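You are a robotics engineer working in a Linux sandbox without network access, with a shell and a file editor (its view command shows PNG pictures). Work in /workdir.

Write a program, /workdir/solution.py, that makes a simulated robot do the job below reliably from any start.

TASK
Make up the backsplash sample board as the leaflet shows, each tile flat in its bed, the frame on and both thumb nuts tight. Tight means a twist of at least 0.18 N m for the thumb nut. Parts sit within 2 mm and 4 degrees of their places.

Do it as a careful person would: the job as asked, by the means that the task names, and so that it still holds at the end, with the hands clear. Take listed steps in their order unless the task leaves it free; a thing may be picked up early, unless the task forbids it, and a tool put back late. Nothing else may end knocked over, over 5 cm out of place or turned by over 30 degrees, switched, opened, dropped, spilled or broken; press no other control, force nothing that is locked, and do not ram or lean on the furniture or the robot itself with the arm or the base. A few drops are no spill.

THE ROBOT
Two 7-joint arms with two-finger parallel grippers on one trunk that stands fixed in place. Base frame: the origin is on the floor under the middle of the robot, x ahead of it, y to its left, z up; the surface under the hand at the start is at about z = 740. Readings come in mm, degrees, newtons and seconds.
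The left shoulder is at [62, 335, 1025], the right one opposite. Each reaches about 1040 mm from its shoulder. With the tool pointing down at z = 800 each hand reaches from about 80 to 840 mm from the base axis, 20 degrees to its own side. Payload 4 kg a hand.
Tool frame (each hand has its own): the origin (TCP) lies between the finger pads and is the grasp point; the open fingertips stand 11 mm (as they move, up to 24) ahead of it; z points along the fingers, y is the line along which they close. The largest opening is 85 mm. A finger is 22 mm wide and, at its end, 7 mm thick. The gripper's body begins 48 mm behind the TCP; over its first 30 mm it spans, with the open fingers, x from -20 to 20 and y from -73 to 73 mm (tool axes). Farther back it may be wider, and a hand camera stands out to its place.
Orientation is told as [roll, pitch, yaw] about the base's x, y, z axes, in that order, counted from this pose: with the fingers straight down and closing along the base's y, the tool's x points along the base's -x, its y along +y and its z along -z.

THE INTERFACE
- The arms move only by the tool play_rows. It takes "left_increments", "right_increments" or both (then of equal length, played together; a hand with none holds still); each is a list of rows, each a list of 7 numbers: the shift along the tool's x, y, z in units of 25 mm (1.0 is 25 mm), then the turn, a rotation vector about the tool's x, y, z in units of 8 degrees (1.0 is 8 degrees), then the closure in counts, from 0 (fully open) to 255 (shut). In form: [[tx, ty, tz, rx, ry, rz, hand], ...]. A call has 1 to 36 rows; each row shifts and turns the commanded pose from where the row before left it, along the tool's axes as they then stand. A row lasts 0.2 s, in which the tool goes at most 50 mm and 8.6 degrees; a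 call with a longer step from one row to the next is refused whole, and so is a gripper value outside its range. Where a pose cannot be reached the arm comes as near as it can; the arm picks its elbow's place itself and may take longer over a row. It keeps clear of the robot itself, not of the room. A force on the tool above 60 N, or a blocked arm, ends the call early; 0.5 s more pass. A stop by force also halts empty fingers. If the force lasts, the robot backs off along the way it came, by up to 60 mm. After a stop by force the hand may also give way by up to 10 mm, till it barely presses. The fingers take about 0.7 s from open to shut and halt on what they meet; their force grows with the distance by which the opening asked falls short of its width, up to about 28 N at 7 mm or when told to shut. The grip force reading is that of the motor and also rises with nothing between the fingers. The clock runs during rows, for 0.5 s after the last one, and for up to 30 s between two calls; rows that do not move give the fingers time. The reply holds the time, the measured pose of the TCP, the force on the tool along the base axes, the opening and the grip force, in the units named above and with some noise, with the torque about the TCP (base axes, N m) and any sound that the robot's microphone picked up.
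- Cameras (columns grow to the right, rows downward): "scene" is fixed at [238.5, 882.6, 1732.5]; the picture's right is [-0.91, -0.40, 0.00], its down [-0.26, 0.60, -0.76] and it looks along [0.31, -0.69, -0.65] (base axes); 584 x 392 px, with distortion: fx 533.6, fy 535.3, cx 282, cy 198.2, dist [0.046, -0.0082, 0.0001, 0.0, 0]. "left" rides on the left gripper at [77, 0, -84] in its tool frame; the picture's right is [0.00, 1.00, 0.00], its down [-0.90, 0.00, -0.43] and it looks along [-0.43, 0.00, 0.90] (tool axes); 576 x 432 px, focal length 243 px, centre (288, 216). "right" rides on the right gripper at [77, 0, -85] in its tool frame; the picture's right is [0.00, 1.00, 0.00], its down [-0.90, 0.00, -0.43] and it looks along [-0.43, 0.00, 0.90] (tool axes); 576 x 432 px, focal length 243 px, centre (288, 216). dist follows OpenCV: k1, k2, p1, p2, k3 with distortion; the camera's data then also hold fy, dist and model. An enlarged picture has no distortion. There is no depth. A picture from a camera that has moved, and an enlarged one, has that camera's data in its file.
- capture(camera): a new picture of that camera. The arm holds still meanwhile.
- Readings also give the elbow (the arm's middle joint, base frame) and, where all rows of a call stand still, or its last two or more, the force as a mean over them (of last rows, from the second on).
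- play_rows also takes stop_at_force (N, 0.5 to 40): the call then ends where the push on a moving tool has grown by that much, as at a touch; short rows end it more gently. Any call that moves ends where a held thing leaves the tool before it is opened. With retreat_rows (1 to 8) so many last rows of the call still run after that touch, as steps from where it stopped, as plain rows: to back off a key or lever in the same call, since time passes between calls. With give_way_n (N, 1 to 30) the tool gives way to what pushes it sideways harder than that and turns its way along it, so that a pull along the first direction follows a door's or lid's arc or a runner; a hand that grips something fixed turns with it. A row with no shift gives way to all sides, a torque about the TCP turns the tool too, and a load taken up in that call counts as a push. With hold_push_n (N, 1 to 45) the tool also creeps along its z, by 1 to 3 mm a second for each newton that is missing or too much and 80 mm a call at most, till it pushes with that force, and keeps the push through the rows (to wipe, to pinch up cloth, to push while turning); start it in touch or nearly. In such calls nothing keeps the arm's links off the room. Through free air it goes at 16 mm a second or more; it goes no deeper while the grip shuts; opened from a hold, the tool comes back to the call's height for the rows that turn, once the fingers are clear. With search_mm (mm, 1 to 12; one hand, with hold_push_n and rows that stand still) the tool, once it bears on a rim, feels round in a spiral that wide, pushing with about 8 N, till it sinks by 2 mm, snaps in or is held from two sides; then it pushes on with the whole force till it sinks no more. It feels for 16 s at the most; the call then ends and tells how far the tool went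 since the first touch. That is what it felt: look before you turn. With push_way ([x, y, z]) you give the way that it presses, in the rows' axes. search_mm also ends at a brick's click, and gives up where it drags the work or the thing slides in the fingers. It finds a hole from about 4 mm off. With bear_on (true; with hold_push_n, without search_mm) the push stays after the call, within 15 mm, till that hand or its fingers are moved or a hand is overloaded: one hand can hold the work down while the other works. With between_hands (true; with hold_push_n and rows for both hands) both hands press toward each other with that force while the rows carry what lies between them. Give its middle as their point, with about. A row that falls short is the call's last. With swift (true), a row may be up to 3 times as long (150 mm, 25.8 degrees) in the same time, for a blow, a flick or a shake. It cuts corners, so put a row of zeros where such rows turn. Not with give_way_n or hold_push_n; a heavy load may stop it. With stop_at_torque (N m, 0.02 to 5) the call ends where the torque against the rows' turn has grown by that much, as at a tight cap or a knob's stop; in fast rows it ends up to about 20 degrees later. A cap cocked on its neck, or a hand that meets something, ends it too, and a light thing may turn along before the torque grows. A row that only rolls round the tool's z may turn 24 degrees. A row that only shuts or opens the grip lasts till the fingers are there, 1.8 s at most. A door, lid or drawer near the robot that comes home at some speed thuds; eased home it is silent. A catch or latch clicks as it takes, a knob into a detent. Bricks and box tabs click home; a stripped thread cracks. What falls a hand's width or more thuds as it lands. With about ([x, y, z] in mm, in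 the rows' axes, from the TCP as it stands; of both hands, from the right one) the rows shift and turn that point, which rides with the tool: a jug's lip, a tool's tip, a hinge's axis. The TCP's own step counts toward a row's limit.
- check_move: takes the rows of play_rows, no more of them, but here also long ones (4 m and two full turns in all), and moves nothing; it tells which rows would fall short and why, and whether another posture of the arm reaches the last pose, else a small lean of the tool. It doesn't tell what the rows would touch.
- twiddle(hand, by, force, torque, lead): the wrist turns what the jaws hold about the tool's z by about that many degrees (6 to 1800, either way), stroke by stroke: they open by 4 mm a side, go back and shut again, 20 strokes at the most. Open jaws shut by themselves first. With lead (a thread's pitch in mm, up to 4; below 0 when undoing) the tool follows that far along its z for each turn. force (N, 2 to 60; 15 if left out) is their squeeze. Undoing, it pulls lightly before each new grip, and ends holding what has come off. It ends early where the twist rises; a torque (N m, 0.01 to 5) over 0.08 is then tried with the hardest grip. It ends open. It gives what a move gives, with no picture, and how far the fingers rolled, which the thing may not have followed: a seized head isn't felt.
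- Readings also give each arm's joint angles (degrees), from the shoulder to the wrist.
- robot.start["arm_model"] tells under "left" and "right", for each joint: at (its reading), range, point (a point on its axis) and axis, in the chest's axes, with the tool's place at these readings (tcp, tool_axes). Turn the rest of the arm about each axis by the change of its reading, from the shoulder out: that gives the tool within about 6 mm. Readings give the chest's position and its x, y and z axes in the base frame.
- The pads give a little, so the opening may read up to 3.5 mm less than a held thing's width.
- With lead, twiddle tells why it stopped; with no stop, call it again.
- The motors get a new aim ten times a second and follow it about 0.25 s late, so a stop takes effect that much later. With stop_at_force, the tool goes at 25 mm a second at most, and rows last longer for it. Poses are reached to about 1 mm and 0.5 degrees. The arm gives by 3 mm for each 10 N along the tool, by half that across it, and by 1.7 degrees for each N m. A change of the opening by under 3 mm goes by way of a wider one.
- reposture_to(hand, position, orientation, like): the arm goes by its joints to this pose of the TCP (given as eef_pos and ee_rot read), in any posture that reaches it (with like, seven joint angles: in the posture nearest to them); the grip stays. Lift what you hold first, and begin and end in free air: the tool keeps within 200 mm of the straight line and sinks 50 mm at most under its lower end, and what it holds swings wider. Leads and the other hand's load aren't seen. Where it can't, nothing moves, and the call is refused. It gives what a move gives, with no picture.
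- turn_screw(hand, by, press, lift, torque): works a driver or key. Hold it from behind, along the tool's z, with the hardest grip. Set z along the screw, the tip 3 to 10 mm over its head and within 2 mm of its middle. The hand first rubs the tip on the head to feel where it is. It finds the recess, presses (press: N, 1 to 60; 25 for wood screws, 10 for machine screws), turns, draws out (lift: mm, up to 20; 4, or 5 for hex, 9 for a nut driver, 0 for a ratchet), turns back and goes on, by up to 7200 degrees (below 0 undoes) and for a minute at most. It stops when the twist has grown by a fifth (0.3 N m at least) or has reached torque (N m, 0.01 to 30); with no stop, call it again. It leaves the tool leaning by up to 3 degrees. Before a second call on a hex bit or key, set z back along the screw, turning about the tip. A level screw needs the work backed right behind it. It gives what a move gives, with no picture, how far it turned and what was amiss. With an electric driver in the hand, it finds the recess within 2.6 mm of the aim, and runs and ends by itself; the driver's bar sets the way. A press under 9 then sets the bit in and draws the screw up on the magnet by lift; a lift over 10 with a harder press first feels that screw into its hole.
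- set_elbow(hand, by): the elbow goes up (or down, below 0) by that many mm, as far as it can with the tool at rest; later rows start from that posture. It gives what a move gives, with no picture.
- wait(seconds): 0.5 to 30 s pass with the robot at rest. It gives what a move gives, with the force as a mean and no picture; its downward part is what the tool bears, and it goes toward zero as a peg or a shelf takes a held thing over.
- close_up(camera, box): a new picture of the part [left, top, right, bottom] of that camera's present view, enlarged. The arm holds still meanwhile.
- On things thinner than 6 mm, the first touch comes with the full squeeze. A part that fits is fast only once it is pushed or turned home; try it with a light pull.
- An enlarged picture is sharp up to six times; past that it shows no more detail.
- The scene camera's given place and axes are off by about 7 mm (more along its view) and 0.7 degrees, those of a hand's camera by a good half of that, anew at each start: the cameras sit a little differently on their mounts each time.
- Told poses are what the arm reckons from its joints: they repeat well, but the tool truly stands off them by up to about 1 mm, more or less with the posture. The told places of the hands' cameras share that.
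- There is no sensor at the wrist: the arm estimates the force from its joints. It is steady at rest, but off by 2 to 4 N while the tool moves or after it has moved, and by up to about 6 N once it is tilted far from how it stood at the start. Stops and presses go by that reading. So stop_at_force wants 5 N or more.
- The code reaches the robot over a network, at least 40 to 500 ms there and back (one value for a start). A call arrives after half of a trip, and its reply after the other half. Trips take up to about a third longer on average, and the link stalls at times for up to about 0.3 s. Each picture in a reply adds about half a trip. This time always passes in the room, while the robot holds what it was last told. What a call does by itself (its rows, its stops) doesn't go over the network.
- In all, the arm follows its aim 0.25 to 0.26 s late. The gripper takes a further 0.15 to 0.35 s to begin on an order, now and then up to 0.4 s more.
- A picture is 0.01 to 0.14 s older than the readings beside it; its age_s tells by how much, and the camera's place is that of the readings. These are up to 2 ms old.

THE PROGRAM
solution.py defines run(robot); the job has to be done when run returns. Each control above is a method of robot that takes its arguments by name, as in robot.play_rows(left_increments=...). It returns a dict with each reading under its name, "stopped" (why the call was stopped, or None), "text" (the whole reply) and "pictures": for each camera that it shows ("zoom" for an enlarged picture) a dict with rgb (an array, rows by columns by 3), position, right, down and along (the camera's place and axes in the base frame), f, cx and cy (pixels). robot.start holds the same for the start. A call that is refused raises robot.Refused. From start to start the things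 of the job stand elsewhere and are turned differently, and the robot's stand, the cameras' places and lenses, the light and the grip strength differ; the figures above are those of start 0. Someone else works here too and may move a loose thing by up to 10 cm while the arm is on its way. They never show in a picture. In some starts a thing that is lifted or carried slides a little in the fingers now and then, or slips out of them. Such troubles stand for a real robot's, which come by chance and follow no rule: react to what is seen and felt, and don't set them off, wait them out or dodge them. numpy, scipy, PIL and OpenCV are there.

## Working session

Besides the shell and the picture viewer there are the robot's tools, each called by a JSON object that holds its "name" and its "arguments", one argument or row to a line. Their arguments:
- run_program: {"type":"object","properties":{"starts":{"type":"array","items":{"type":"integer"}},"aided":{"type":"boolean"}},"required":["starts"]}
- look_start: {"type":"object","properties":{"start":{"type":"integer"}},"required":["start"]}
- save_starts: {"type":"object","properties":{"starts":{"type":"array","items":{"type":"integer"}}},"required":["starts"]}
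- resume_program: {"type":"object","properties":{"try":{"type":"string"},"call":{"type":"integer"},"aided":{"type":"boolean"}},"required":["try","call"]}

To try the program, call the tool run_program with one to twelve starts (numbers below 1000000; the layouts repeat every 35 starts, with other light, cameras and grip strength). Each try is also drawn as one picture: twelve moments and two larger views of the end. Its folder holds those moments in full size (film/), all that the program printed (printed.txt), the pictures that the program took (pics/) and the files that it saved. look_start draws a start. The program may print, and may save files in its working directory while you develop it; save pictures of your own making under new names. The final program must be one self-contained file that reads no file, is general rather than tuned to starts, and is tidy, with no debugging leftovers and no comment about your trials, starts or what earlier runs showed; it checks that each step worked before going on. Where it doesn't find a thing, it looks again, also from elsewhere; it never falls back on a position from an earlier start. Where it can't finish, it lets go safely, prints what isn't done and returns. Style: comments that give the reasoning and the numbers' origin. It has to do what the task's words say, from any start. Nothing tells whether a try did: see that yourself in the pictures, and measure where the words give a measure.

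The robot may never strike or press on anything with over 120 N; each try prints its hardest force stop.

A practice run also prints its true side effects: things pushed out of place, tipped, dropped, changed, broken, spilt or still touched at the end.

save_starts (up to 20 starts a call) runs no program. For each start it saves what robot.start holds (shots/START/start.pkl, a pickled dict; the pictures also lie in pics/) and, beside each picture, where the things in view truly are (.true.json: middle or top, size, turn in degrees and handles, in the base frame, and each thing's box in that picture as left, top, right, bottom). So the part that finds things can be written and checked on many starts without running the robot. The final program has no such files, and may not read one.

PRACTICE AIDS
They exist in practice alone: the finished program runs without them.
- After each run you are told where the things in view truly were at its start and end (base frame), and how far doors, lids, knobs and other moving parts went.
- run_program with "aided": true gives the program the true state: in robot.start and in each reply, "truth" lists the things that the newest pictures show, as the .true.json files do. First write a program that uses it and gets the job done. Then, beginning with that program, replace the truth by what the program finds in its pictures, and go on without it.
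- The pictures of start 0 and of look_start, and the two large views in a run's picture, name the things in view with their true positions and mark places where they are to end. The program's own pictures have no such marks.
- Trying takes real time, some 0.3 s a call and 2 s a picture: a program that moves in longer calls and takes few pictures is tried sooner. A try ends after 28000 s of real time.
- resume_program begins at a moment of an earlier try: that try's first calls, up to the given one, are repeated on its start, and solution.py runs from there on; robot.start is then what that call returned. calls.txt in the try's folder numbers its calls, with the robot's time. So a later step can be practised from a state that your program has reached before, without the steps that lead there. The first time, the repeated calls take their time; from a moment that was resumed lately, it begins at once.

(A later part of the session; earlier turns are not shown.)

{"name": "run_program", "arguments": {
  "starts": [105,108,111,114,117,120,123,126,129,132,135,138]
}}

```text
start 105: the program ran to its end; ended at 1366 s after 602 calls; force stops 0; side effects: none; picture: runs/025_start105/film.png
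truly, at the start (base frame, mm): sample board middle [641.0, -101.0, 762.0], turned -87.0 degrees; travertine tile middle [699.0, -294.0, 745.0], turned 173.0 degrees; travertine tile middle [671.0, -483.0, 745.0], turned -85.0 degrees; medium slate strip middle [673.0, -572.0, 745.0], turned 178.0 degrees; short glass strip middle [542.0, -578.0, 745.0], turned -98.0 degrees; long glass strip middle [547.0, -382.0, 745.0], turned -85.0 degrees; short marble strip middle [581.0, -486.0, 745.0], turned 8.0 degrees; long glass strip middle [595.0, -401.0, 745.0], turned -92.0 degrees; medium glass strip middle [661.0, -370.0, 745.0], turned -39.0 degrees; travertine tile middle [774.0, -408.0, 745.0], turned -172.0 degrees; travertine tile middle [897.0, -449.0, 745.0], turned -133.0 degrees; sample frame middle [675.0, 198.0, 744.0], turned 0.0 degrees; thumb nut middle [597.0, 327.0, 747.0], turned -180.0 degrees; thumb nut middle [896.0, 340.0, 747.0], turned -144.0 degrees; model end wall middle [610.0, -637.0, 780.0], turned 0.0 degrees; model partition middle [610.0, -679.0, 780.0], turned 0.0 degrees
truly, at the end (base frame, mm): sample board middle [641.0, -101.0, 762.0], turned -87.0 degrees; travertine tile middle [692.0, -46.0, 759.0], turned 94.0 degrees; travertine tile middle [697.0, -150.0, 759.0], turned -87.0 degrees; medium slate strip middle [650.0, -30.0, 759.0], turned 93.0 degrees; short glass strip middle [654.0, -87.0, 759.0], turned -87.0 degrees; long glass strip middle [657.0, -156.0, 759.0], turned -86.0 degrees; short marble strip middle [623.0, -20.0, 759.0], turned 94.0 degrees; long glass strip middle [626.0, -90.0, 759.0], turned -87.0 degrees; medium glass strip middle [632.0, -172.0, 759.0], turned -87.0 degrees; travertine tile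 middle [584.0, -52.0, 759.0], turned -87.0 degrees; travertine tile middle [590.0, -156.0, 759.0], turned -87.0 degrees; sample frame middle [641.0, -102.0, 769.0], turned 93.0 degrees; thumb nut middle [633.0, 20.0, 780.0], turned 135.0 degrees; thumb nut middle [648.0, -223.0, 780.0], turned 166.0 degrees; model end wall middle [610.0, -637.0, 780.0], turned 0.0 degrees; model partition middle [610.0, -679.0, 780.0], turned 0.0 degrees
Working on the short black at (-14, 13.5): the short black is not where it was seen. Looking again.
The board is made up: ten tiles, the frame, both nuts tight.

start 108: the program ran to its end; ended at 1597 s after 721 calls; force stops 0; side effects: none; picture: runs/025_start108/film.png
truly, at the start (base frame, mm): sample board middle [714.0, 36.0, 762.0], turned -93.0 degrees; travertine tile middle [605.0, -203.0, 745.0], turned -90.0 degrees; travertine tile middle [628.0, -297.0, 745.0], turned -177.0 degrees; medium slate strip middle [654.0, -398.0, 745.0], turned 135.0 degrees; short glass strip middle [535.0, -85.0, 745.0], turned -55.0 degrees; long glass strip middle [534.0, -254.0, 745.0], turned 105.0 degrees; short marble strip middle [541.0, -391.0, 745.0], turned -159.0 degrees; long glass strip middle [536.0, 43.0, 745.0], turned 102.0 degrees; medium glass strip middle [885.0, -305.0, 745.0], turned 51.0 degrees; travertine tile middle [682.0, -201.0, 745.0], turned -97.0 degrees; travertine tile middle [749.0, -343.0, 745.0], turned -103.0 degrees; sample frame middle [676.0, 310.0, 744.0], turned 1.0 degrees; thumb nut middle [525.0, 496.0, 747.0], turned 147.0 degrees; thumb nut middle [609.0, 468.0, 747.0], turned 52.0 degrees
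truly, at the end (base frame, mm): 
Working on the travertine at (-52, 54): the right arm stopped in row 15 (right hand): the held thing left the tool; the commanded pose is now the measured one. Looking again.
The board is made up: ten tiles, the frame, both nuts tight.

start 111: the program ran to its end; ended at 1414 s after 607 calls; force stops 0; side effects: none; picture: runs/025_start111/film.png
truly, at the start (base frame, mm): sample board middle [668.0, -60.0, 762.0], turned -5.0 degrees; travertine tile middle [639.0, -324.0, 745.0], turned 29.0 degrees; travertine tile middle [684.0, -524.0, 745.0], turned -97.0 degrees; medium slate strip middle [788.0, -245.0, 745.0], turned -126.0 degrees; short glass strip middle [817.0, -366.0, 745.0], turned 93.0 degrees; long glass strip middle [546.0, -351.0, 745.0], turned -102.0 degrees; short marble strip middle [610.0, -526.0, 745.0], turned -155.0 degrees; long glass strip middle [635.0, -227.0, 745.0], turned -155.0 degrees; medium glass strip middle [730.0, -251.0, 745.0], turned 87.0 degrees; travertine tile middle [754.0, -361.0, 745.0], turned -102.0 degrees; travertine tile middle [842.0, -489.0, 745.0], turned -134.0 degrees; sample frame middle [670.0, 162.0, 744.0], turned 1.0 degrees; thumb nut middle [524.0, 307.0, 747.0], turned 161.0 degrees; thumb nut middle [712.0, 319.0, 747.0], turned 131.0 degrees
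truly, at the end (base frame, mm): sample board middle [626.0, -182.0, 762.0], turned -5.0 degrees; travertine tile middle [580.0, -123.0, 759.0], turned -5.0 degrees; travertine tile middle [569.0, -231.0, 759.0], turned 174.0 degrees; medium slate strip middle [558.0, -162.0, 759.0], turned 174.0 degrees; short glass strip middle [614.0, -167.0, 759.0], turned 174.0 degrees; long glass strip middle [683.0, -174.0, 759.0], turned 175.0 degrees; short marble strip middle [544.0, -187.0, 759.0], turned 174.0 degrees; long glass strip middle [613.0, -194.0, 759.0], turned 175.0 degrees; medium glass strip middle [694.0, -202.0, 759.0], turned -5.0 degrees; travertine tile middle [682.0, -133.0, 759.0], turned 175.0 degrees; travertine tile middle [673.0, -241.0, 759.0], turned 175.0 degrees; sample frame middle [627.0, -183.0, 769.0], turned -5.0 degrees; thumb nut middle [504.0, -171.0, 780.0], turned 114.0 degrees; thumb nut middle [747.0, -194.0, 780.0], turned 99.0 degrees; model end wall middle [610.0, -637.0, 780.0], turned 0.0 degrees; model partition middle [610.0, -679.0, 780.0], turned 0.0 degrees
The board is made up: ten tiles, the frame, both nuts tight.

start 114: the program ran to its end; ended at 1417 s after 595 calls; force stops 0; side effects: none; picture: runs/025_start114/film.png
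truly, at the start (base frame, mm): sample board middle [656.0, 47.0, 762.0], turned -87.0 degrees; travertine tile middle [663.0, -171.0, 745.0], turned -83.0 degrees; travertine tile middle [673.0, -350.0, 745.0], turned 0.0 degrees; medium slate strip middle [602.0, -409.0, 745.0], turned 13.0 degrees; short glass strip middle [855.0, -241.0, 745.0], turned -161.0 degrees; long glass strip middle [543.0, -345.0, 745.0], turned 167.0 degrees; short marble strip middle [529.0, -415.0, 745.0], turned 162.0 degrees; long glass strip middle [594.0, -251.0, 745.0], turned -91.0 degrees; medium glass strip middle [531.0, -173.0, 745.0], turned 86.0 degrees; travertine tile middle [783.0, -150.0, 745.0], turned 14.0 degrees; travertine tile middle [788.0, -361.0, 745.0], turned -117.0 degrees; sample frame middle [670.0, 312.0, 744.0], turned 1.0 degrees; thumb nut middle [555.0, 446.0, 747.0], turned 146.0 degrees; thumb nut middle [718.0, 446.0, 747.0], turned 68.0 degrees; model end wall middle [610.0, -487.0, 780.0], turned 0.0 degrees; model partition middle [610.0, -529.0, 780.0], turned 0.0 degrees
truly, at the end (base frame, mm): sample board middle [606.0, 50.0, 762.0], turned -82.0 degrees; travertine tile middle [653.0, 109.0, 759.0], turned -82.0 degrees; travertine tile middle [667.0, 7.0, 759.0], turned -82.0 degrees; medium slate strip middle [610.0, 121.0, 759.0], turned 98.0 degrees; short glass strip middle [618.0, 66.0, 759.0], turned -82.0 degrees; long glass strip middle [627.0, -3.0, 759.0], turned 98.0 degrees; short marble strip middle [582.0, 129.0, 759.0], turned 98.0 degrees; long glass strip middle [592.0, 60.0, 759.0], turned -82.0 degrees; medium glass strip middle [602.0, -21.0, 759.0], turned 98.0 degrees; travertine tile middle [546.0, 94.0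, 759.0], turned 98.0 degrees; travertine tile middle [559.0, -9.0, 759.0], turned -82.0 degrees; sample frame middle [607.0, 50.0, 769.0], turned -82.0 degrees; thumb nut middle [589.0, 171.0, 780.0], turned 140.0 degrees; thumb nut middle [623.0, -71.0, 780.0], turned 62.0 degrees; model partition middle [610.0, -529.0, 780.0], turned 0.0 degrees; model end wall middle [610.0, -487.0, 780.0], turned 0.0 degrees
The board is made up: ten tiles, the frame, both nuts tight.

start 117: the program ran to its end; ended at 1604 s after 677 calls; force stops 0; side effects: none; picture: runs/025_start117/film.png
truly, at the start (base frame, mm): sample board middle [671.0, 47.0, 762.0], turned -91.0 degrees; travertine tile middle [725.0, -176.0, 745.0], turned -86.0 degrees; travertine tile middle [722.0, -297.0, 745.0], turned -85.0 degrees; medium slate strip middle [526.0, -393.0, 745.0], turned 169.0 degrees; short glass strip middle [526.0, 127.0, 745.0], turned -179.0 degrees; long glass strip middle [566.0, -162.0, 745.0], turned -85.0 degrees; short marble strip middle [649.0, -289.0, 745.0], turned 177.0 degrees; long glass strip middle [639.0, -417.0, 745.0], turned -20.0 degrees; medium glass strip middle [532.0, 36.0, 745.0], turned -91.0 degrees; travertine tile middle [813.0, -296.0, 745.0], turned 101.0 degrees; travertine tile middle [814.0, -408.0, 745.0], turned 19.0 degrees; sample frame middle [693.0, 340.0, 744.0], turned 180.0 degrees; thumb nut middle [644.0, 481.0, 747.0], turned 130.0 degrees; thumb nut middle [584.0, 480.0, 747.0], turned -101.0 degrees; model end wall middle [610.0, -487.0, 780.0], turned 0.0 degrees; model partition middle [610.0, -529.0, 780.0], turned 0.0 degrees
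truly, at the end (base frame, mm): sample board middle [606.0, 34.0, 762.0], turned -95.0 degrees; travertine tile middle [664.0, 81.0, 759.0], turned -95.0 degrees; travertine tile middle [655.0, -23.0, 759.0], turned -95.0 degrees; medium slate strip middle [625.0, 102.0, 759.0], turned 85.0 degrees; short glass strip middle [621.0, 46.0, 759.0], turned 85.0 degrees; long glass strip middle [614.0, -23.0, 759.0], turned -95.0 degrees; short marble strip middle [599.0, 116.0, 759.0], turned 85.0 degrees; long glass strip middle [593.0, 47.0, 759.0], turned -95.0 degrees; medium glass strip middle [586.0, -35.0, 759.0], turned -95.0 degrees; travertine tile middle [556.0, 91.0, 759.0], turned 85.0 degrees; travertine tile middle [547.0, -13.0, 759.0], turned 85.0 degrees; sample frame middle [606.0, 33.0, 769.0], turned -95.0 degrees; thumb nut middle [595.0, -88.0, 780.0], turned 126.0 degrees; thumb nut middle [616.0, 155.0, 780.0], turned -151.0 degrees; model partition middle [610.0, -529.0, 780.0], turned 0.0 degrees; model end wall middle [610.0, -487.0, 780.0], turned 0.0 degrees
Working on the travertine at (-52, 54): the medium amber is not where it was seen. Looking again.
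The board is made up: ten tiles, the frame, both nuts tight.

start 120: the program ran to its end; ended at 1781 s after 715 calls; force stops 0; side effects: none; picture: runs/025_start120/film.png
truly, at the start (base frame, mm): sample board middle [709.0, 38.0, 762.0], turned -93.0 degrees; travertine tile middle [665.0, -178.0, 745.0], turned -91.0 degrees; travertine tile middle [607.0, -329.0, 745.0], turned -88.0 degrees; medium slate strip middle [687.0, -300.0, 745.0], turned 49.0 degrees; short glass strip middle [569.0, -139.0, 745.0], turned -119.0 degrees; long glass strip middle [539.0, -324.0, 745.0], turned 98.0 degrees; short marble strip middle [551.0, -424.0, 745.0], turned -160.0 degrees; long glass strip middle [831.0, -216.0, 745.0], turned 89.0 degrees; medium glass strip middle [543.0, -12.0, 745.0], turned -135.0 degrees; travertine tile middle [768.0, -176.0, 745.0], turned -91.0 degrees; travertine tile middle [745.0, -385.0, 745.0], turned -3.0 degrees; sample frame middle [666.0, 308.0, 744.0], turned 2.0 degrees; thumb nut middle [654.0, 471.0, 747.0], turned -83.0 degrees; thumb nut middle [522.0, 455.0, 747.0], turned -107.0 degrees; model end wall middle [610.0, -487.0, 780.0], turned 0.0 degrees; model partition middle [610.0, -529.0, 780.0], turned 0.0 degrees
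truly, at the end (base frame, mm): sample board middle [645.0, 29.0, 762.0], turned -98.0 degrees; travertine tile middle [706.0, 73.0, 759.0], turned -99.0 degrees; travertine tile middle [691.0, -30.0, 759.0], turned -99.0 degrees; medium slate strip middle [669.0, 96.0, 759.0], turned 81.0 degrees; short glass strip middle [661.0, 42.0, 759.0], turned -98.0 degrees; long glass strip middle [651.0, -28.0, 759.0], turned 81.0 degrees; short marble strip middle [644.0, 112.0, 759.0], turned -97.0 degrees; long glass strip middle [634.0, 44.0, 759.0], turned 82.0 degrees; medium glass strip middle [622.0, -37.0, 759.0], turned -99.0 degrees; travertine tile middle [599.0, 89.0, 759.0], turned -98.0 degrees; travertine tile middle [584.0, -15.0, 759.0], turned 82.0 degrees; sample frame middle [644.0, 30.0, 769.0], turned 82.0 degrees; thumb nut middle [663.0, 150.0, 780.0], turned -128.0 degrees; thumb nut middle [627.0, -91.0, 780.0], turned -154.0 degrees; model partition middle [610.0, -529.0, 780.0], turned 0.0 degrees; model end wall middle [610.0, -487.0, 780.0], turned 0.0 degrees
Working on the travertine at (-52, 54): the right arm stopped in row 7 (right hand): the held thing left the tool; the commanded pose is now the measured one. Looking again.
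Working on the long black at (-12, -13.5): the right arm stopped in row 14 (right hand): the held thing left the tool; the commanded pose is now the measured one. Looking again.
The board is made up: ten tiles, the frame, both nuts tight.

start 123: the program ran to its end; ended at 1591 s after 652 calls; force stops 0; side effects: none; picture: runs/025_start123/film.png
truly, at the start (base frame, mm): sample board middle [682.0, 33.0, 762.0], turned -88.0 degrees; travertine tile middle [691.0, -183.0, 745.0], turned -37.0 degrees; travertine tile middle [697.0, -320.0, 745.0], turned 15.0 degrees; medium slate strip middle [543.0, -405.0, 745.0], turned -121.0 degrees; short glass strip middle [582.0, -148.0, 745.0], turned 126.0 degrees; long glass strip middle [535.0, -307.0, 745.0], turned -72.0 degrees; short marble strip middle [622.0, -410.0, 745.0], turned -168.0 degrees; long glass strip middle [601.0, -271.0, 745.0], turned -92.0 degrees; medium glass strip middle [522.0, 43.0, 745.0], turned 65.0 degrees; travertine tile middle [799.0, -194.0, 745.0], turned 100.0 degrees; travertine tile middle [821.0, -322.0, 745.0], turned -81.0 degrees; sample frame middle [654.0, 326.0, 744.0], turned 9.0 degrees; thumb nut middle [513.0, 472.0, 747.0], turned -174.0 degrees; thumb nut middle [731.0, 483.0, 747.0], turned -112.0 degrees; model end wall middle [610.0, -487.0, 780.0], turned 0.0 degrees; model partition middle [610.0, -529.0, 780.0], turned 0.0 degrees
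truly, at the end (base frame, mm): sample board middle [607.0, 54.0, 762.0], turned -78.0 degrees; travertine tile middle [649.0, 115.0, 759.0], turned -79.0 degrees; travertine tile middle [670.0, 13.0, 759.0], turned 102.0 degrees; medium slate strip middle [606.0, 125.0, 759.0], turned -78.0 degrees; short glass strip middle [618.0, 70.0, 759.0], turned 102.0 degrees; long glass strip middle [632.0, 2.0, 759.0], turned -78.0 degrees; short marble strip middle [577.0, 131.0, 759.0], turned -78.0 degrees; long glass strip middle [591.0, 63.0, 759.0], turned -78.0 degrees; medium glass strip middle [608.0, -18.0, 759.0], turned 102.0 degrees; travertine tile middle [544.0, 94.0, 759.0], turned 101.0 degrees; travertine tile middle [564.0, -8.0, 759.0], turned -78.0 degrees; sample frame middle [608.0, 53.0, 769.0], turned -78.0 degrees; thumb nut middle [632.0, -66.0, 780.0], turned -109.0 degrees; model partition middle [610.0, -529.0, 780.0], turned 0.0 degrees; model end wall middle [610.0, -487.0, 780.0], turned 0.0 degrees; model window wall middle [685.0, -571.0, 780.0], turned 0.0 degrees
The board is made up: ten tiles, the frame, both nuts tight.

start 126: the program ran to its end; ended at 1361 s after 653 calls; force stops 0; side effects: none; picture: runs/025_start126/film.png
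truly, at the start (base frame, mm): sample board middle [667.0, -112.0, 762.0], turned 12.0 degrees; travertine tile middle [562.0, -532.0, 745.0], turned -149.0 degrees; travertine tile middle [831.0, -502.0, 745.0], turned -58.0 degrees; medium slate strip middle [916.0, -372.0, 745.0], turned -9.0 degrees; short glass strip middle [594.0, -299.0, 745.0], turned -89.0 degrees; long glass strip middle [501.0, -319.0, 745.0], turned -92.0 degrees; short marble strip middle [521.0, -431.0, 745.0], turned 24.0 degrees; long glass strip middle [612.0, -429.0, 745.0], turned 44.0 degrees; medium glass strip middle [547.0, -339.0, 745.0], turned -88.0 degrees; travertine tile middle [733.0, -311.0, 745.0], turned 152.0 degrees; travertine tile middle [719.0, -489.0, 745.0], turned -63.0 degrees; sample frame middle [677.0, 182.0, 744.0], turned -5.0 degrees; thumb nut middle [610.0, 326.0, 747.0], turned 88.0 degrees; thumb nut middle [822.0, 331.0, 747.0], turned -178.0 degrees; model end wall middle [610.0, -637.0, 780.0], turned 0.0 degrees; model partition middle [610.0, -679.0, 780.0], turned 0.0 degrees
truly, at the end (base frame, mm): sample board middle [631.0, -244.0, 762.0], turned 12.0 degrees; travertine tile middle [592.0, -307.0, 759.0], turned -168.0 degrees; travertine tile middle [694.0, -285.0, 759.0], turned 12.0 degrees; medium slate strip middle [560.0, -245.0, 759.0], turned 12.0 degrees; short glass strip middle [615.0, -233.0, 759.0], turned 12.0 degrees; long glass strip middle [683.0, -218.0, 759.0], turned -168.0 degrees; short marble strip middle [554.0, -274.0, 759.0], turned 12.0 degrees; long glass strip middle [623.0, -259.0, 759.0], turned 12.0 degrees; medium glass strip middle [703.0, -242.0, 759.0], turned 12.0 degrees; travertine tile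 middle [569.0, -201.0, 759.0], turned -168.0 degrees; travertine tile middle [671.0, -179.0, 759.0], turned 12.0 degrees; sample frame middle [631.0, -245.0, 769.0], turned 12.0 degrees; thumb nut middle [512.0, -270.0, 780.0], turned 84.0 degrees; thumb nut middle [750.0, -218.0, 780.0], turned 176.0 degrees; model end wall middle [610.0, -637.0, 780.0], turned 0.0 degrees; model partition middle [610.0, -679.0, 780.0], turned 0.0 degrees
The board is made up: ten tiles, the frame, both nuts tight.

start 129: the program ran to its end; ended at 1579 s after 657 calls; force stops 0; side effects: none; picture: runs/025_start129/film.png
truly, at the start (base frame, mm): sample board middle [670.0, 19.0, 762.0], turned -90.0 degrees; travertine tile middle [711.0, -206.0, 745.0], turned 24.0 degrees; travertine tile middle [659.0, -348.0, 745.0], turned -90.0 degrees; medium slate strip middle [574.0, -377.0, 745.0], turned -66.0 degrees; short glass strip middle [816.0, -258.0, 745.0], turned 71.0 degrees; long glass strip middle [602.0, -248.0, 745.0], turned -92.0 degrees; short marble strip middle [523.0, -41.0, 745.0], turned -156.0 degrees; long glass strip middle [914.0, -308.0, 745.0], turned -70.0 degrees; medium glass strip middle [537.0, -205.0, 745.0], turned 5.0 degrees; travertine tile middle [813.0, -116.0, 745.0], turned 95.0 degrees; travertine tile middle [741.0, -323.0, 745.0], turned -95.0 degrees; sample frame middle [681.0, 284.0, 744.0], turned 2.0 degrees; thumb nut middle [532.0, 462.0, 747.0], turned 102.0 degrees; thumb nut middle [641.0, 458.0, 747.0], turned -100.0 degrees; model end wall middle [610.0, -487.0, 780.0], turned 0.0 degrees; model partition middle [610.0, -529.0, 780.0], turned 0.0 degrees
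truly, at the end (base frame, mm): sample board middle [601.0, -30.0, 762.0], turned -92.0 degrees; travertine tile middle [550.0, 24.0, 759.0], turned 88.0 degrees; travertine tile middle [658.0, 20.0, 759.0], turned -92.0 degrees; medium slate strip middle [618.0, 39.0, 759.0], turned -92.0 degrees; short glass strip middle [616.0, -16.0, 759.0], turned 88.0 degrees; long glass strip middle [612.0, -86.0, 759.0], turned -92.0 degrees; short marble strip middle [592.0, 53.0, 759.0], turned -93.0 degrees; long glass strip middle [589.0, -17.0, 759.0], turned -92.0 degrees; medium glass strip middle [585.0, -99.0, 759.0], turned 87.0 degrees; travertine tile middle [545.0, -79.0, 759.0], turned 88.0 degrees; travertine tile middle [654.0, -84.0, 759.0], turned -92.0 degrees; sample frame middle [602.0, -29.0, 769.0], turned 88.0 degrees; thumb nut middle [597.0, -152.0, 780.0], turned 100.0 degrees; thumb nut middle [606.0, 92.0, 780.0], turned -105.0 degrees; model partition middle [610.0, -529.0, 780.0], turned 0.0 degrees; model end wall middle [610.0, -487.0, 780.0], turned 0.0 degrees
The board is made up: ten tiles, the frame, both nuts tight.

start 132: the program ran to its end; ended at 2716 s after 1172 calls; force stops 0; side effects: none; picture: runs/025_start132/film.png
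truly, at the start (base frame, mm): sample board middle [670.0, 139.0, 762.0], turned 175.0 degrees; travertine tile middle [661.0, -77.0, 745.0], turned -75.0 degrees; travertine tile middle [849.0, -123.0, 745.0], turned 108.0 degrees; medium slate strip middle [538.0, -26.0, 745.0], turned -71.0 degrees; short glass strip middle [839.0, -28.0, 745.0], turned -132.0 degrees; long glass strip middle [528.0, -135.0, 745.0], turned -97.0 degrees; short marble strip middle [637.0, -255.0, 745.0], turned -125.0 degrees; long glass strip middle [584.0, -147.0, 745.0], turned -103.0 degrees; medium glass strip middle [593.0, -37.0, 745.0], turned -92.0 degrees; travertine tile middle [745.0, -94.0, 745.0], turned -98.0 degrees; travertine tile middle [723.0, -277.0, 745.0], turned -106.0 degrees; sample frame middle [670.0, 412.0, 744.0], turned 1.0 degrees; thumb nut middle [683.0, 282.0, 747.0], turned -147.0 degrees; thumb nut middle [577.0, 550.0, 747.0], turned -11.0 degrees; model end wall middle [610.0, -387.0, 780.0], turned 0.0 degrees; model partition middle [610.0, -429.0, 780.0], turned 0.0 degrees
truly, at the end (base frame, mm): sample board middle [626.0, 198.0, 762.0], turned 174.0 degrees; travertine tile middle [673.0, 138.0, 759.0], turned 174.0 degrees; travertine tile middle [580.0, 256.0, 759.0], turned 174.0 degrees; short glass strip middle [639.0, 182.0, 759.0], turned 174.0 degrees; long glass strip middle [570.0, 189.0, 759.0], turned 174.0 degrees; long glass strip middle [640.0, 209.0, 759.0], turned 174.0 degrees; medium glass strip middle [558.0, 218.0, 759.0], turned 174.0 degrees; travertine tile middle [570.0, 149.0, 759.0], turned 174.0 degrees; sample frame middle [626.0, 198.0, 769.0], turned -6.0 degrees; thumb nut middle [542.0, 394.0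, 752.0], turned -9.0 degrees; model partition middle [610.0, -429.0, 780.0], turned 0.0 degrees; model end wall middle [610.0, -387.0, 780.0], turned 0.0 degrees; model door wall middle [685.0, -513.0, 780.0], turned 0.0 degrees; model window wall middle [685.0, -471.0, 780.0], turned 0.0 degrees; wall holder middle [685.0, -450.0, 748.0], turned -90.0 degrees; model plot middle [685.0, -740.0, 754.0], turned -90.0 degrees
Working on the nut at (122, 0): the left arm stopped in row 17 (left hand): the held thing left the tool; the commanded pose is now the measured one. Looking again.
Working on the nut at (122, 0): the nut is not where it was seen. Looking again.
Working on the nut at (122, 0): the nut is not where it was seen. Looking again.
Working on the nut at (122, 0): the nut is not where it was seen. Looking again.
Working on the nut at (122, 0): no nut is in sight. Looking again.
Working on the nut at (122, 0): the nut is not where it was seen. Looking again.
Working on the nut at (122, 0): the nut is not where it was seen. Looking again.
Working on the nut at (122, 0): the nut is not where it was seen. Looking again.
Working on the nut at (122, 0): no nut is in sight. Looking again.
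Working on the nut at (122, 0): the nut is not where it was seen. Looking again.
Working on the nut at (122, 0): the nut is not where it was seen. Looking again.
Working on the nut at (122, 0): the nut is not where it was seen. Looking again.
Working on the nut at (122, 0): no nut is in sight. Looking again.
Working on the nut at (122, 0): the nut is not where it was seen. Looking again.
Working on the nut at (122, 0): the nut is not where it was seen. Looking again.
Working on the nut at (122, 0): the nut is not where it was seen. Looking again.
Working on the nut at (122, 0): no nut is in sight. Looking again.
Working on the nut at (122, 0): the nut is not where it was seen. Looking again.
Working on the nut at (122, 0): the nut is not where it was seen. Looking again.
Working on the nut at (122, 0): the nut is not where it was seen. Looking again.
Working on the nut at (122, 0): no nut is in sight. Looking again.
Working on the nut at (122, 0): the nut is not where it was seen. Looking again.
Working on the nut at (122, 0): the nut is not where it was seen. Looking again.
Working on the nut at (122, 0): the nut is not where it was seen. Looking again.
Not done: nut at (122, 0)

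start 135: the program ran to its end; ended at 1551 s after 665 calls; force stops 0; side effects: none; picture: runs/025_start135/film.png
truly, at the start (base frame, mm): sample board middle [685.0, -60.0, 762.0], turned -82.0 degrees; travertine tile middle [896.0, -305.0, 745.0], turned 102.0 degrees; travertine tile middle [656.0, -452.0, 745.0], turned -99.0 degrees; medium slate strip middle [571.0, -448.0, 745.0], turned -97.0 degrees; short glass strip middle [509.0, -61.0, 745.0], turned -126.0 degrees; long glass strip middle [521.0, -394.0, 745.0], turned -88.0 degrees; short marble strip middle [557.0, -264.0, 745.0], turned -51.0 degrees; long glass strip middle [649.0, -297.0, 745.0], turned 79.0 degrees; medium glass strip middle [530.0, -191.0, 745.0], turned -119.0 degrees; travertine tile middle [785.0, -281.0, 745.0], turned -98.0 degrees; travertine tile middle [810.0, -450.0, 745.0], turned -122.0 degrees; sample frame middle [665.0, 228.0, 744.0], turned -3.0 degrees; thumb nut middle [573.0, 382.0, 747.0], turned 56.0 degrees; thumb nut middle [725.0, 386.0, 747.0], turned -95.0 degrees; model end wall middle [610.0, -587.0, 780.0], turned 0.0 degrees
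truly, at the end (base frame, mm): sample board middle [634.0, -62.0, 762.0], turned -78.0 degrees; travertine tile middle [570.0, -23.0, 759.0], turned 102.0 degrees; travertine tile middle [676.0, -1.0, 759.0], turned -78.0 degrees; medium slate strip middle [633.0, 9.0, 759.0], turned -78.0 degrees; short glass strip middle [645.0, -46.0, 759.0], turned -78.0 degrees; long glass strip middle [659.0, -114.0, 759.0], turned -78.0 degrees; short marble strip middle [604.0, 15.0, 759.0], turned -78.0 degrees; long glass strip middle [618.0, -53.0, 759.0], turned 102.0 degrees; medium glass strip middle [635.0, -134.0, 759.0], turned -78.0 degrees; travertine tile middle [698.0, -102.0, 759.0], turned -78.0 degrees; travertine tile middle [592.0, -125.0, 759.0], turned -78.0 degrees; sample frame middle [633.0, -63.0, 769.0], turned -78.0 degrees; thumb nut middle [609.0, 57.0, 780.0], turned 54.0 degrees; thumb nut middle [659.0, -182.0, 780.0], turned -158.0 degrees; model end wall middle [610.0, -587.0, 780.0], turned 0.0 degrees; model partition middle [610.0, -629.0, 780.0], turned 0.0 degrees
Working on the travertine at (-52, 54): the travertine is not where it was seen. Looking again.
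Working on the slate at (-70, 13.5): the slate is not where it was seen. Looking again.
The board is made up: ten tiles, the frame, both nuts tight.

start 138: the program ran to its end; ended at 1310 s after 598 calls; force stops 0; side effects: none; picture: runs/025_start138/film.png
truly, at the start (base frame, mm): sample board middle [665.0, 40.0, 762.0], turned -90.0 degrees; travertine tile middle [669.0, -181.0, 745.0], turned -90.0 degrees; travertine tile middle [642.0, -313.0, 745.0], turned -129.0 degrees; medium slate strip middle [540.0, -268.0, 745.0], turned -157.0 degrees; short glass strip middle [796.0, 9.0, 745.0], turned 100.0 degrees; long glass strip middle [658.0, -399.0, 745.0], turned -178.0 degrees; short marble strip middle [504.0, -381.0, 745.0], turned 92.0 degrees; long glass strip middle [532.0, -152.0, 745.0], turned -98.0 degrees; medium glass strip middle [558.0, -347.0, 745.0], turned -99.0 degrees; travertine tile middle [816.0, -170.0, 745.0], turned 69.0 degrees; travertine tile middle [784.0, -287.0, 745.0], turned -176.0 degrees; sample frame middle [681.0, 315.0, 744.0], turned -3.0 degrees; thumb nut middle [566.0, 454.0, 747.0], turned 61.0 degrees; thumb nut middle [691.0, 490.0, 747.0], turned 5.0 degrees
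truly, at the end (base frame, mm): sample board middle [605.0, 57.0, 762.0], turned -83.0 degrees; travertine tile middle [653.0, 115.0, 759.0], turned -83.0 degrees; travertine tile middle [665.0, 12.0, 759.0], turned -83.0 degrees; medium slate strip middle [610.0, 128.0, 759.0], turned -83.0 degrees; short glass strip middle [617.0, 72.0, 759.0], turned 97.0 degrees; long glass strip middle [626.0, 3.0, 759.0], turned 97.0 degrees; short marble strip middle [582.0, 136.0, 759.0], turned 97.0 degrees; long glass strip middle [591.0, 67.0, 759.0], turned -83.0 degrees; medium glass strip middle [601.0, -15.0, 759.0], turned -83.0 degrees; travertine tile middle [545.0, 101.0, 759.0], turned 97.0 degrees; travertine tile middle [558.0, -2.0, 759.0], turned 97.0 degrees; sample frame middle [606.0, 56.0, 769.0], turned -83.0 degrees; thumb nut middle [590.0, 178.0, 780.0], turned 19.0 degrees; thumb nut middle [621.0, -64.0, 780.0], turned -4.0 degrees; model partition middle [610.0, -529.0, 780.0], turned 0.0 degrees; model end wall middle [610.0, -487.0, 780.0], turned 0.0 degrees
The board is made up: ten tiles, the frame, both nuts tight.
```

View /workdir/runs/025_start108/film.png

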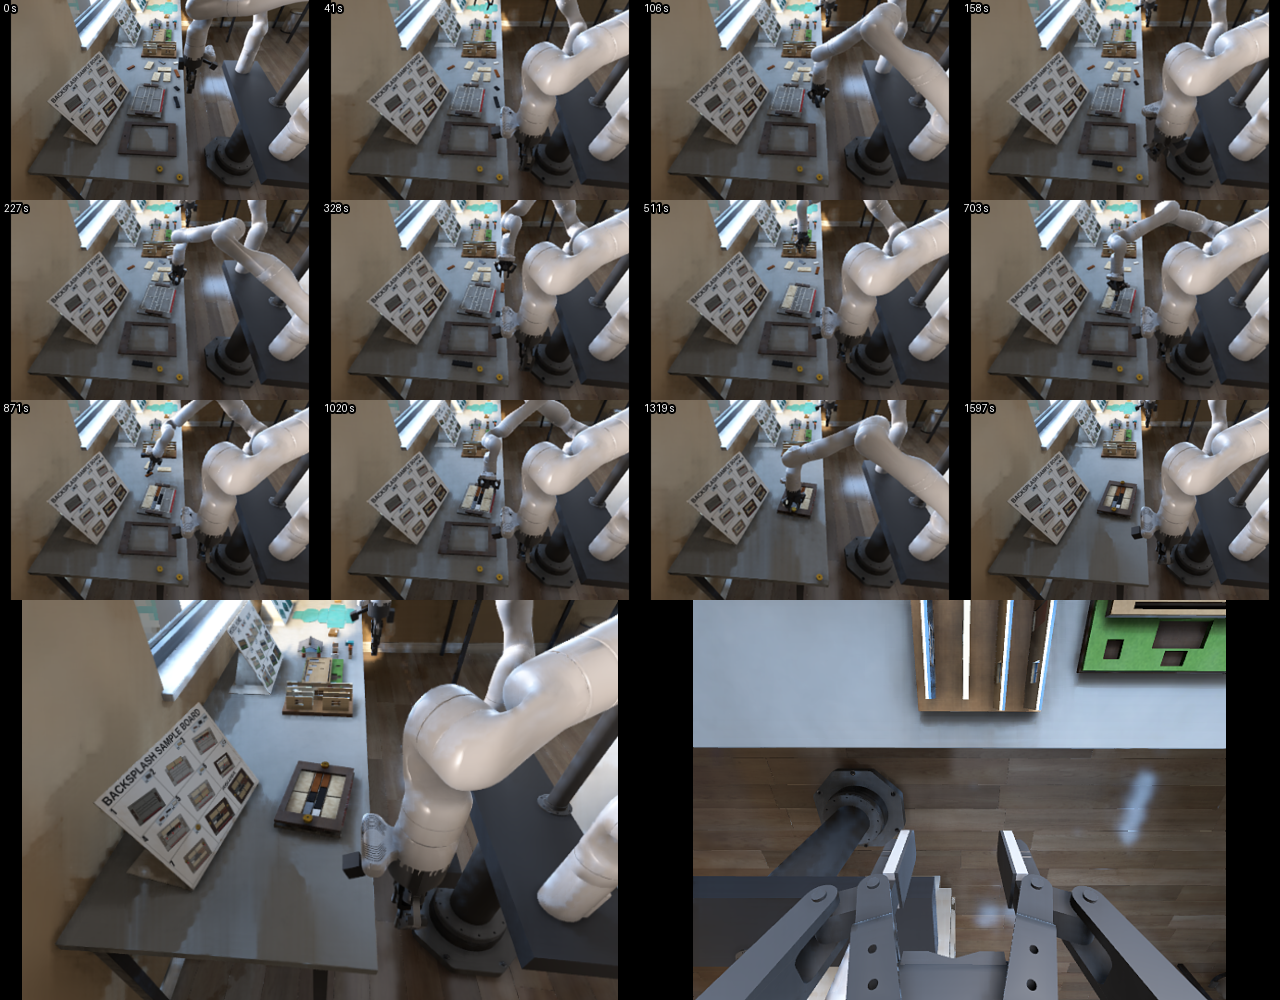

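```bash
cd /workdir; ls runs/025_start132/ runs/025_start132/film; ls runs/025_start132/pics | wc -l; ls runs/025_start132/pics | sed -n '230,330p' | tr '\n' ' '; grep -n "left the tool" runs/025_start132/calls.txt | cut -c1-200; sed -n 1,5p runs/025_start132/calls.txt | cut -c1-300
```

```text
runs/025_start132/:
calls.txt
film
film.png
pics
printed.txt
solution.py

runs/025_start132/film:
00_0s.png
01_59s.png
02_156s.png
03_248s.png
04_384s.png
05_590s.png
06_902s.png
07_1111s.png
08_1404s.png
09_1731s.png
10_2375s.png
11_2716s.png
550
232_zoom.png 240_zoom.json 240_zoom.png 250_zoom.json 250_zoom.png 252_left.json 252_left.png 253_zoom.json 253_zoom.png 261_left.json 261_left.png 262_zoom.json 262_zoom.png 274_zoom.json 274_zoom.png 283_zoom.json 283_zoom.png 285_left.json 285_left.png 286_zoom.json 286_zoom.png 295_left.json 295_left.png 296_zoom.json 296_zoom.png 311_zoom.json 311_zoom.png 328_zoom.json 328_zoom.png 338_zoom.json 338_zoom.png 340_left.json 340_left.png 341_zoom.json 341_zoom.png 356_left.json 356_left.png 357_zoom.json 357_zoom.png 372_zoom.json 372_zoom.png 393_zoom.json 393_zoom.png 400_zoom.json 400_zoom.png 402_left.json 402_left.png 403_zoom.json 403_zoom.png 420_left.json 420_left.png 421_zoom.json 421_zoom.png 433_zoom.json 433_zoom.png 441_zoom.json 441_zoom.png 443_left.json 443_left.png 444_zoom.json 444_zoom.png 453_left.json 453_left.png 454_zoom.json 454_zoom.png 468_zoom.json 468_zoom.png 475_zoom.json 475_zoom.png 483_zoom.json 483_zoom.png 490_zoom.json 490_zoom.png 492_left.json 492_left.png 493_zoom.json 493_zoom.png 503_left.json 503_left.png 504_zoom.json 504_zoom.png 518_zoom.json 518_zoom.png 528_zoom.json 528_zoom.png 535_zoom.json 535_zoom.png 543_zoom.json 543_zoom.png 545_left.json 545_left.png 546_zoom.json 546_zoom.png 559_left.json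 559_left.png 560_zoom.json 560_zoom.png 571_zoom.json 571_zoom.png 580_left.json 580_left.png 1 5.3 s play_rows
2 8.3 s reposture_to
3 13.9 s play_rows
4 16.7 s reposture_to
5 21.1 s play_rows
```

```bash
cd /workdir; ls runs/025_start132/pics/*.png | xargs -n1 basename | sort -n | awk -F_ '$1>640' | tr '\n' ' '; echo; sed -n '690,800p' runs/025_start132/calls.txt | tr '\n' ';'; cat runs/025_start132/pics/560_zoom.json
```

```text
642_left.png 652_zoom.png 654_zoom.png 657_zoom.png 661_zoom.png 663_zoom.png 666_right.png 673_zoom.png 681_zoom.png 683_left.png 701_left.png 702_zoom.png 706_zoom.png 718_zoom.png 720_zoom.png 721_left.png 723_zoom.png 725_zoom.png 727_zoom.png 731_zoom.png 733_zoom.png 738_zoom.png 742_zoom.png 744_zoom.png 746_zoom.png 751_zoom.png 753_zoom.png 758_zoom.png 764_zoom.png 766_zoom.png 768_zoom.png 773_zoom.png 775_zoom.png 780_zoom.png 786_zoom.png 788_zoom.png 790_zoom.png 794_zoom.png 796_zoom.png 799_zoom.png 801_zoom.png 805_zoom.png 807_zoom.png 809_zoom.png 812_zoom.png 814_zoom.png 816_zoom.png 821_zoom.png 823_zoom.png 828_zoom.png 833_zoom.png 835_zoom.png 837_zoom.png 841_zoom.png 843_zoom.png 848_zoom.png 853_zoom.png 855_zoom.png 857_zoom.png 862_zoom.png 864_zoom.png 869_zoom.png 874_zoom.png 876_zoom.png 878_zoom.png 882_zoom.png 884_zoom.png 886_zoom.png 888_zoom.png 893_zoom.png 896_zoom.png 898_zoom.png 902_zoom.png 904_zoom.png 907_zoom.png 912_zoom.png 914_zoom.png 919_zoom.png 926_zoom.png 928_zoom.png 930_zoom.png 934_zoom.png 936_zoom.png 941_zoom.png 948_zoom.png 950_zoom.png 953_zoom.png 957_zoom.png 959_zoom.png 964_zoom.png 970_zoom.png 972_zoom.png 974_zoom.png 979_zoom.png 981_zoom.png 983_zoom.png 985_zoom.png 990_zoom.png 992_zoom.png 996_zoom.png 1000_zoom.png 1002_zoom.png 1005_zoom.png 1009_zoom.png 1011_zoom.png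 1016_zoom.png 1021_zoom.png 1023_zoom.png 1025_zoom.png 1029_zoom.png 1031_zoom.png 1036_zoom.png 1042_zoom.png 1045_zoom.png 1048_zoom.png 1052_zoom.png 1054_zoom.png 1059_zoom.png 1064_zoom.png 1066_zoom.png 1068_zoom.png 1072_zoom.png 1074_zoom.png 1076_zoom.png 1078_zoom.png 1082_zoom.png 1084_zoom.png 1086_zoom.png 1088_zoom.png 1090_zoom.png 1092_zoom.png 1097_zoom.png 1099_zoom.png 1104_zoom.png 1111_zoom.png 1114_zoom.png 1116_zoom.png 1120_zoom.png 1122_zoom.png 1127_zoom.png 1132_zoom.png 1134_zoom.png 1137_zoom.png 1141_zoom.png 1143_zoom.png 1148_zoom.png 1154_zoom.png 1156_zoom.png 1159_zoom.png 1163_zoom.png 1165_zoom.png 1167_zoom.png 1169_zoom.png 1173_zoom.png 1175_zoom.png 1178_zoom.png 1181_zoom.png 1183_zoom.png 1186_zoom.png 1190_zoom.png 1192_zoom.png 1197_zoom.png 1202_zoom.png 1204_zoom.png 1207_zoom.png 1212_zoom.png 1214_zoom.png 1219_zoom.png 1224_zoom.png 1226_zoom.png 1228_zoom.png 1232_zoom.png 1234_zoom.png 1239_zoom.png 
690 1572.0 s play_rows;691 1572.4 s close_up;692 1578.6 s play_rows;693 1582.6 s reposture_to;694 1585.2 s play_rows;695 1588.0 s play_rows;696 1588.5 s close_up;697 1590.7 s play_rows;698 1592.7 s play_rows;699 1593.8 s play_rows;700 1598.3 s play_rows;701 1599.5 s play_rows;702 1600.0 s close_up;703 1603.1 s play_rows;704 1603.5 s close_up;705 1606.6 s play_rows;706 1607.0 s close_up;707 1609.9 s play_rows;708 1611.0 s play_rows;709 1614.7 s reposture_to;710 1619.0 s play_rows;711 1619.4 s close_up;712 1622.5 s play_rows;713 1622.9 s close_up;714 1628.8 s play_rows;715 1632.7 s reposture_to;716 1635.3 s play_rows;717 1638.2 s play_rows;718 1638.6 s close_up;719 1640.9 s play_rows;720 1643.0 s play_rows;721 1644.0 s play_rows;722 1648.4 s play_rows;723 1648.9 s close_up;724 1652.0 s play_rows;725 1652.4 s close_up;726 1655.7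 s play_rows;727 1656.2 s close_up;728 1659.1 s play_rows;729 1662.9 s reposture_to;730 1667.2 s play_rows;731 1667.7 s close_up;732 1671.5 s play_rows;733 1671.9 s close_up;734 1678.8 s play_rows;735 1680.0 s play_rows;736 1680.5 s close_up;737 1683.6 s play_rows;738 1684.0 s close_up;739 1687.7 s play_rows;740 1691.6 s reposture_to;741 1696.1 s play_rows;742 1696.5 s close_up;743 1699.6 s play_rows;744 1700.0 s close_up;745 1703.1 s play_rows;746 1703.5 s close_up;747 1711.4 s play_rows;748 1712.7 s play_rows;749 1713.0 s close_up;750 1716.1 s play_rows;751 1716.4 s close_up;752 1719.5 s play_rows;753 1720.0 s close_up;754 1723.0 s play_rows;755 1726.7 s reposture_to;756 1731.1 s play_rows;757 1731.5 s close_up;758 1734.7 s play_rows;759 1735.1 s close_up;760 1741.7 s play_rows;761 1745.6 s reposture_to;762 1748.1 s play_rows;763 1751.1 s play_rows;764 1751.5 s close_up;765 1753.9 s play_rows;766 1756.1 s play_rows;767 1757.2 s play_rows;768 1761.5 s play_rows;769 1761.9 s close_up;770 1764.9 s play_rows;771 1765.3 s close_up;772 1768.5 s play_rows;773 1768.9 s close_up;774 1772.0 s play_rows;775 1775.8 s reposture_to;776 1780.2 s play_rows;777 1780.6 s close_up;778 1783.7 s play_rows;779 1784.2 s close_up;780 1790.5 s play_rows;781 1794.3 s reposture_to;782 1796.9 s play_rows;783 1799.8 s play_rows;784 1800.3 s close_up;785 1802.5 s play_rows;786 1804.6 s play_rows;787 1805.7 s play_rows;788 1810.0 s play_rows;789 1810.5 s close_up;790 1813.5 s play_rows;791 1814.0 s close_up;792 1817.2 s play_rows;793 1817.6 s close_up;794 1820.4 s play_rows;795 1824.3 s reposture_to;796 1829.3 s play_rows;797 1829.8 s close_up;798 1833.6 s play_rows;799 1834.0 s close_up;800 1840.3 s play_rows;{"position": [678.5, 204.5, 918.4], "right": [-0.0972, -0.9953, -0.0002], "down": [-0.8974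, 0.0875, 0.4324], "along": [-0.4303, 0.0422, -0.9017], "f": 609.3, "cx": 274.2, "cy": 236.1, "age_s": 0.125}
```

View /workdir/runs/025_start132/film.png

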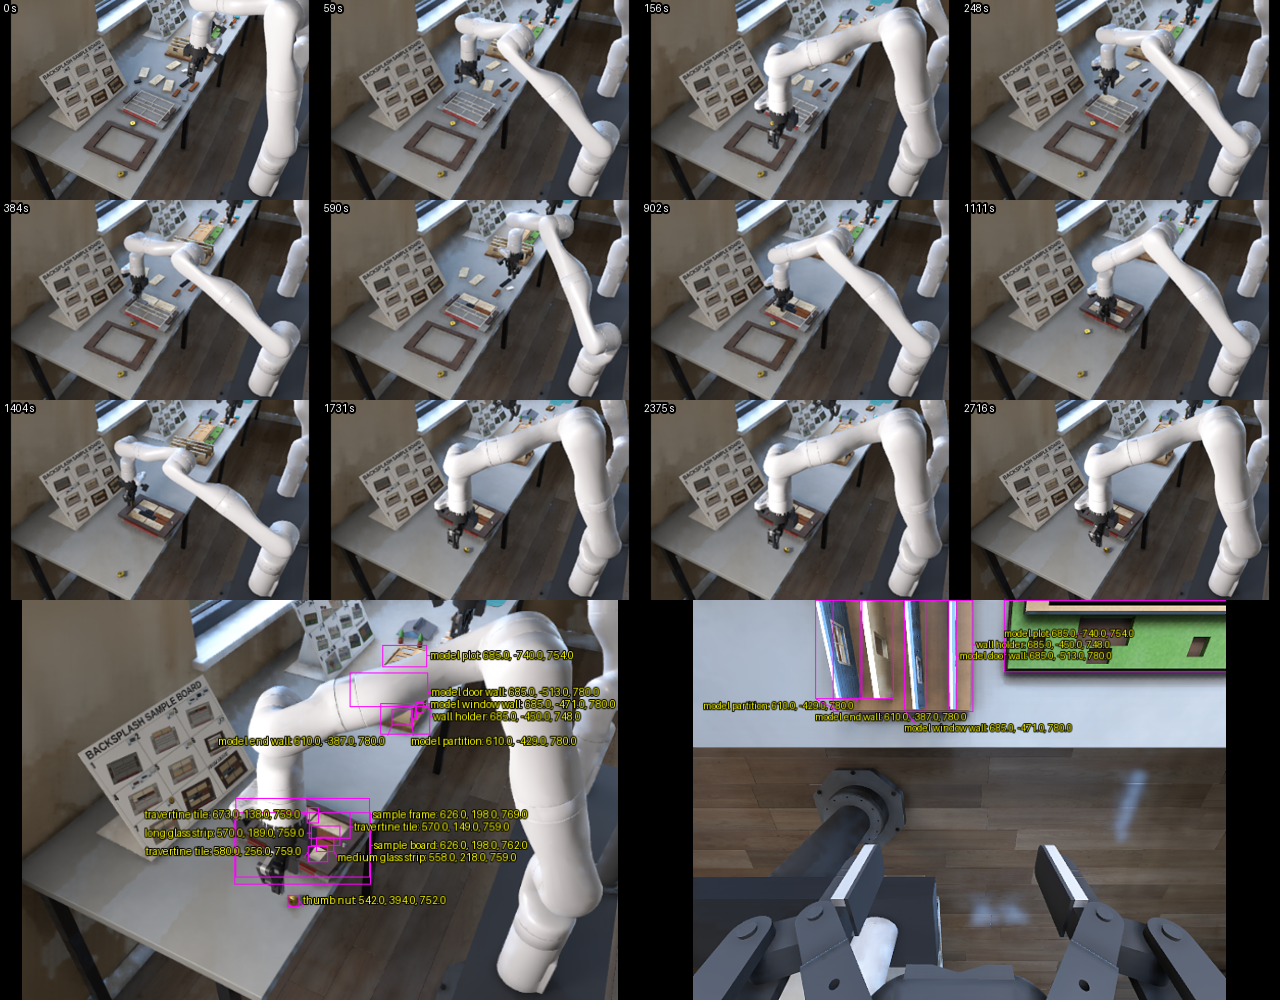

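```bash
cd /workdir; cat > m2.py <<'EOF'
import sys,cv2,glob,numpy as np
run=sys.argv[1]; ims=[]
for n in sys.argv[2:]:
    f=glob.glob(f'runs/{run}/pics/{int(n):03d}_*.png')[0]; im=cv2.resize(cv2.imread(f),(576,432)); cv2.putText(im,f.split('/')[-1],(4,16),0,.5,(0,255,255)); ims.append(im)
c=3 if len(ims)>4 else 2
while len(ims)%c: ims.append(ims[0]*0)
cv2.imwrite('pics/s.png',np.vstack([np.hstack(ims[i:i+c]) for i in range(0,len(ims),c)]))
EOF
python m2.py 025_start132 706 718 720 721 738 758
```

```text
(no output)
```

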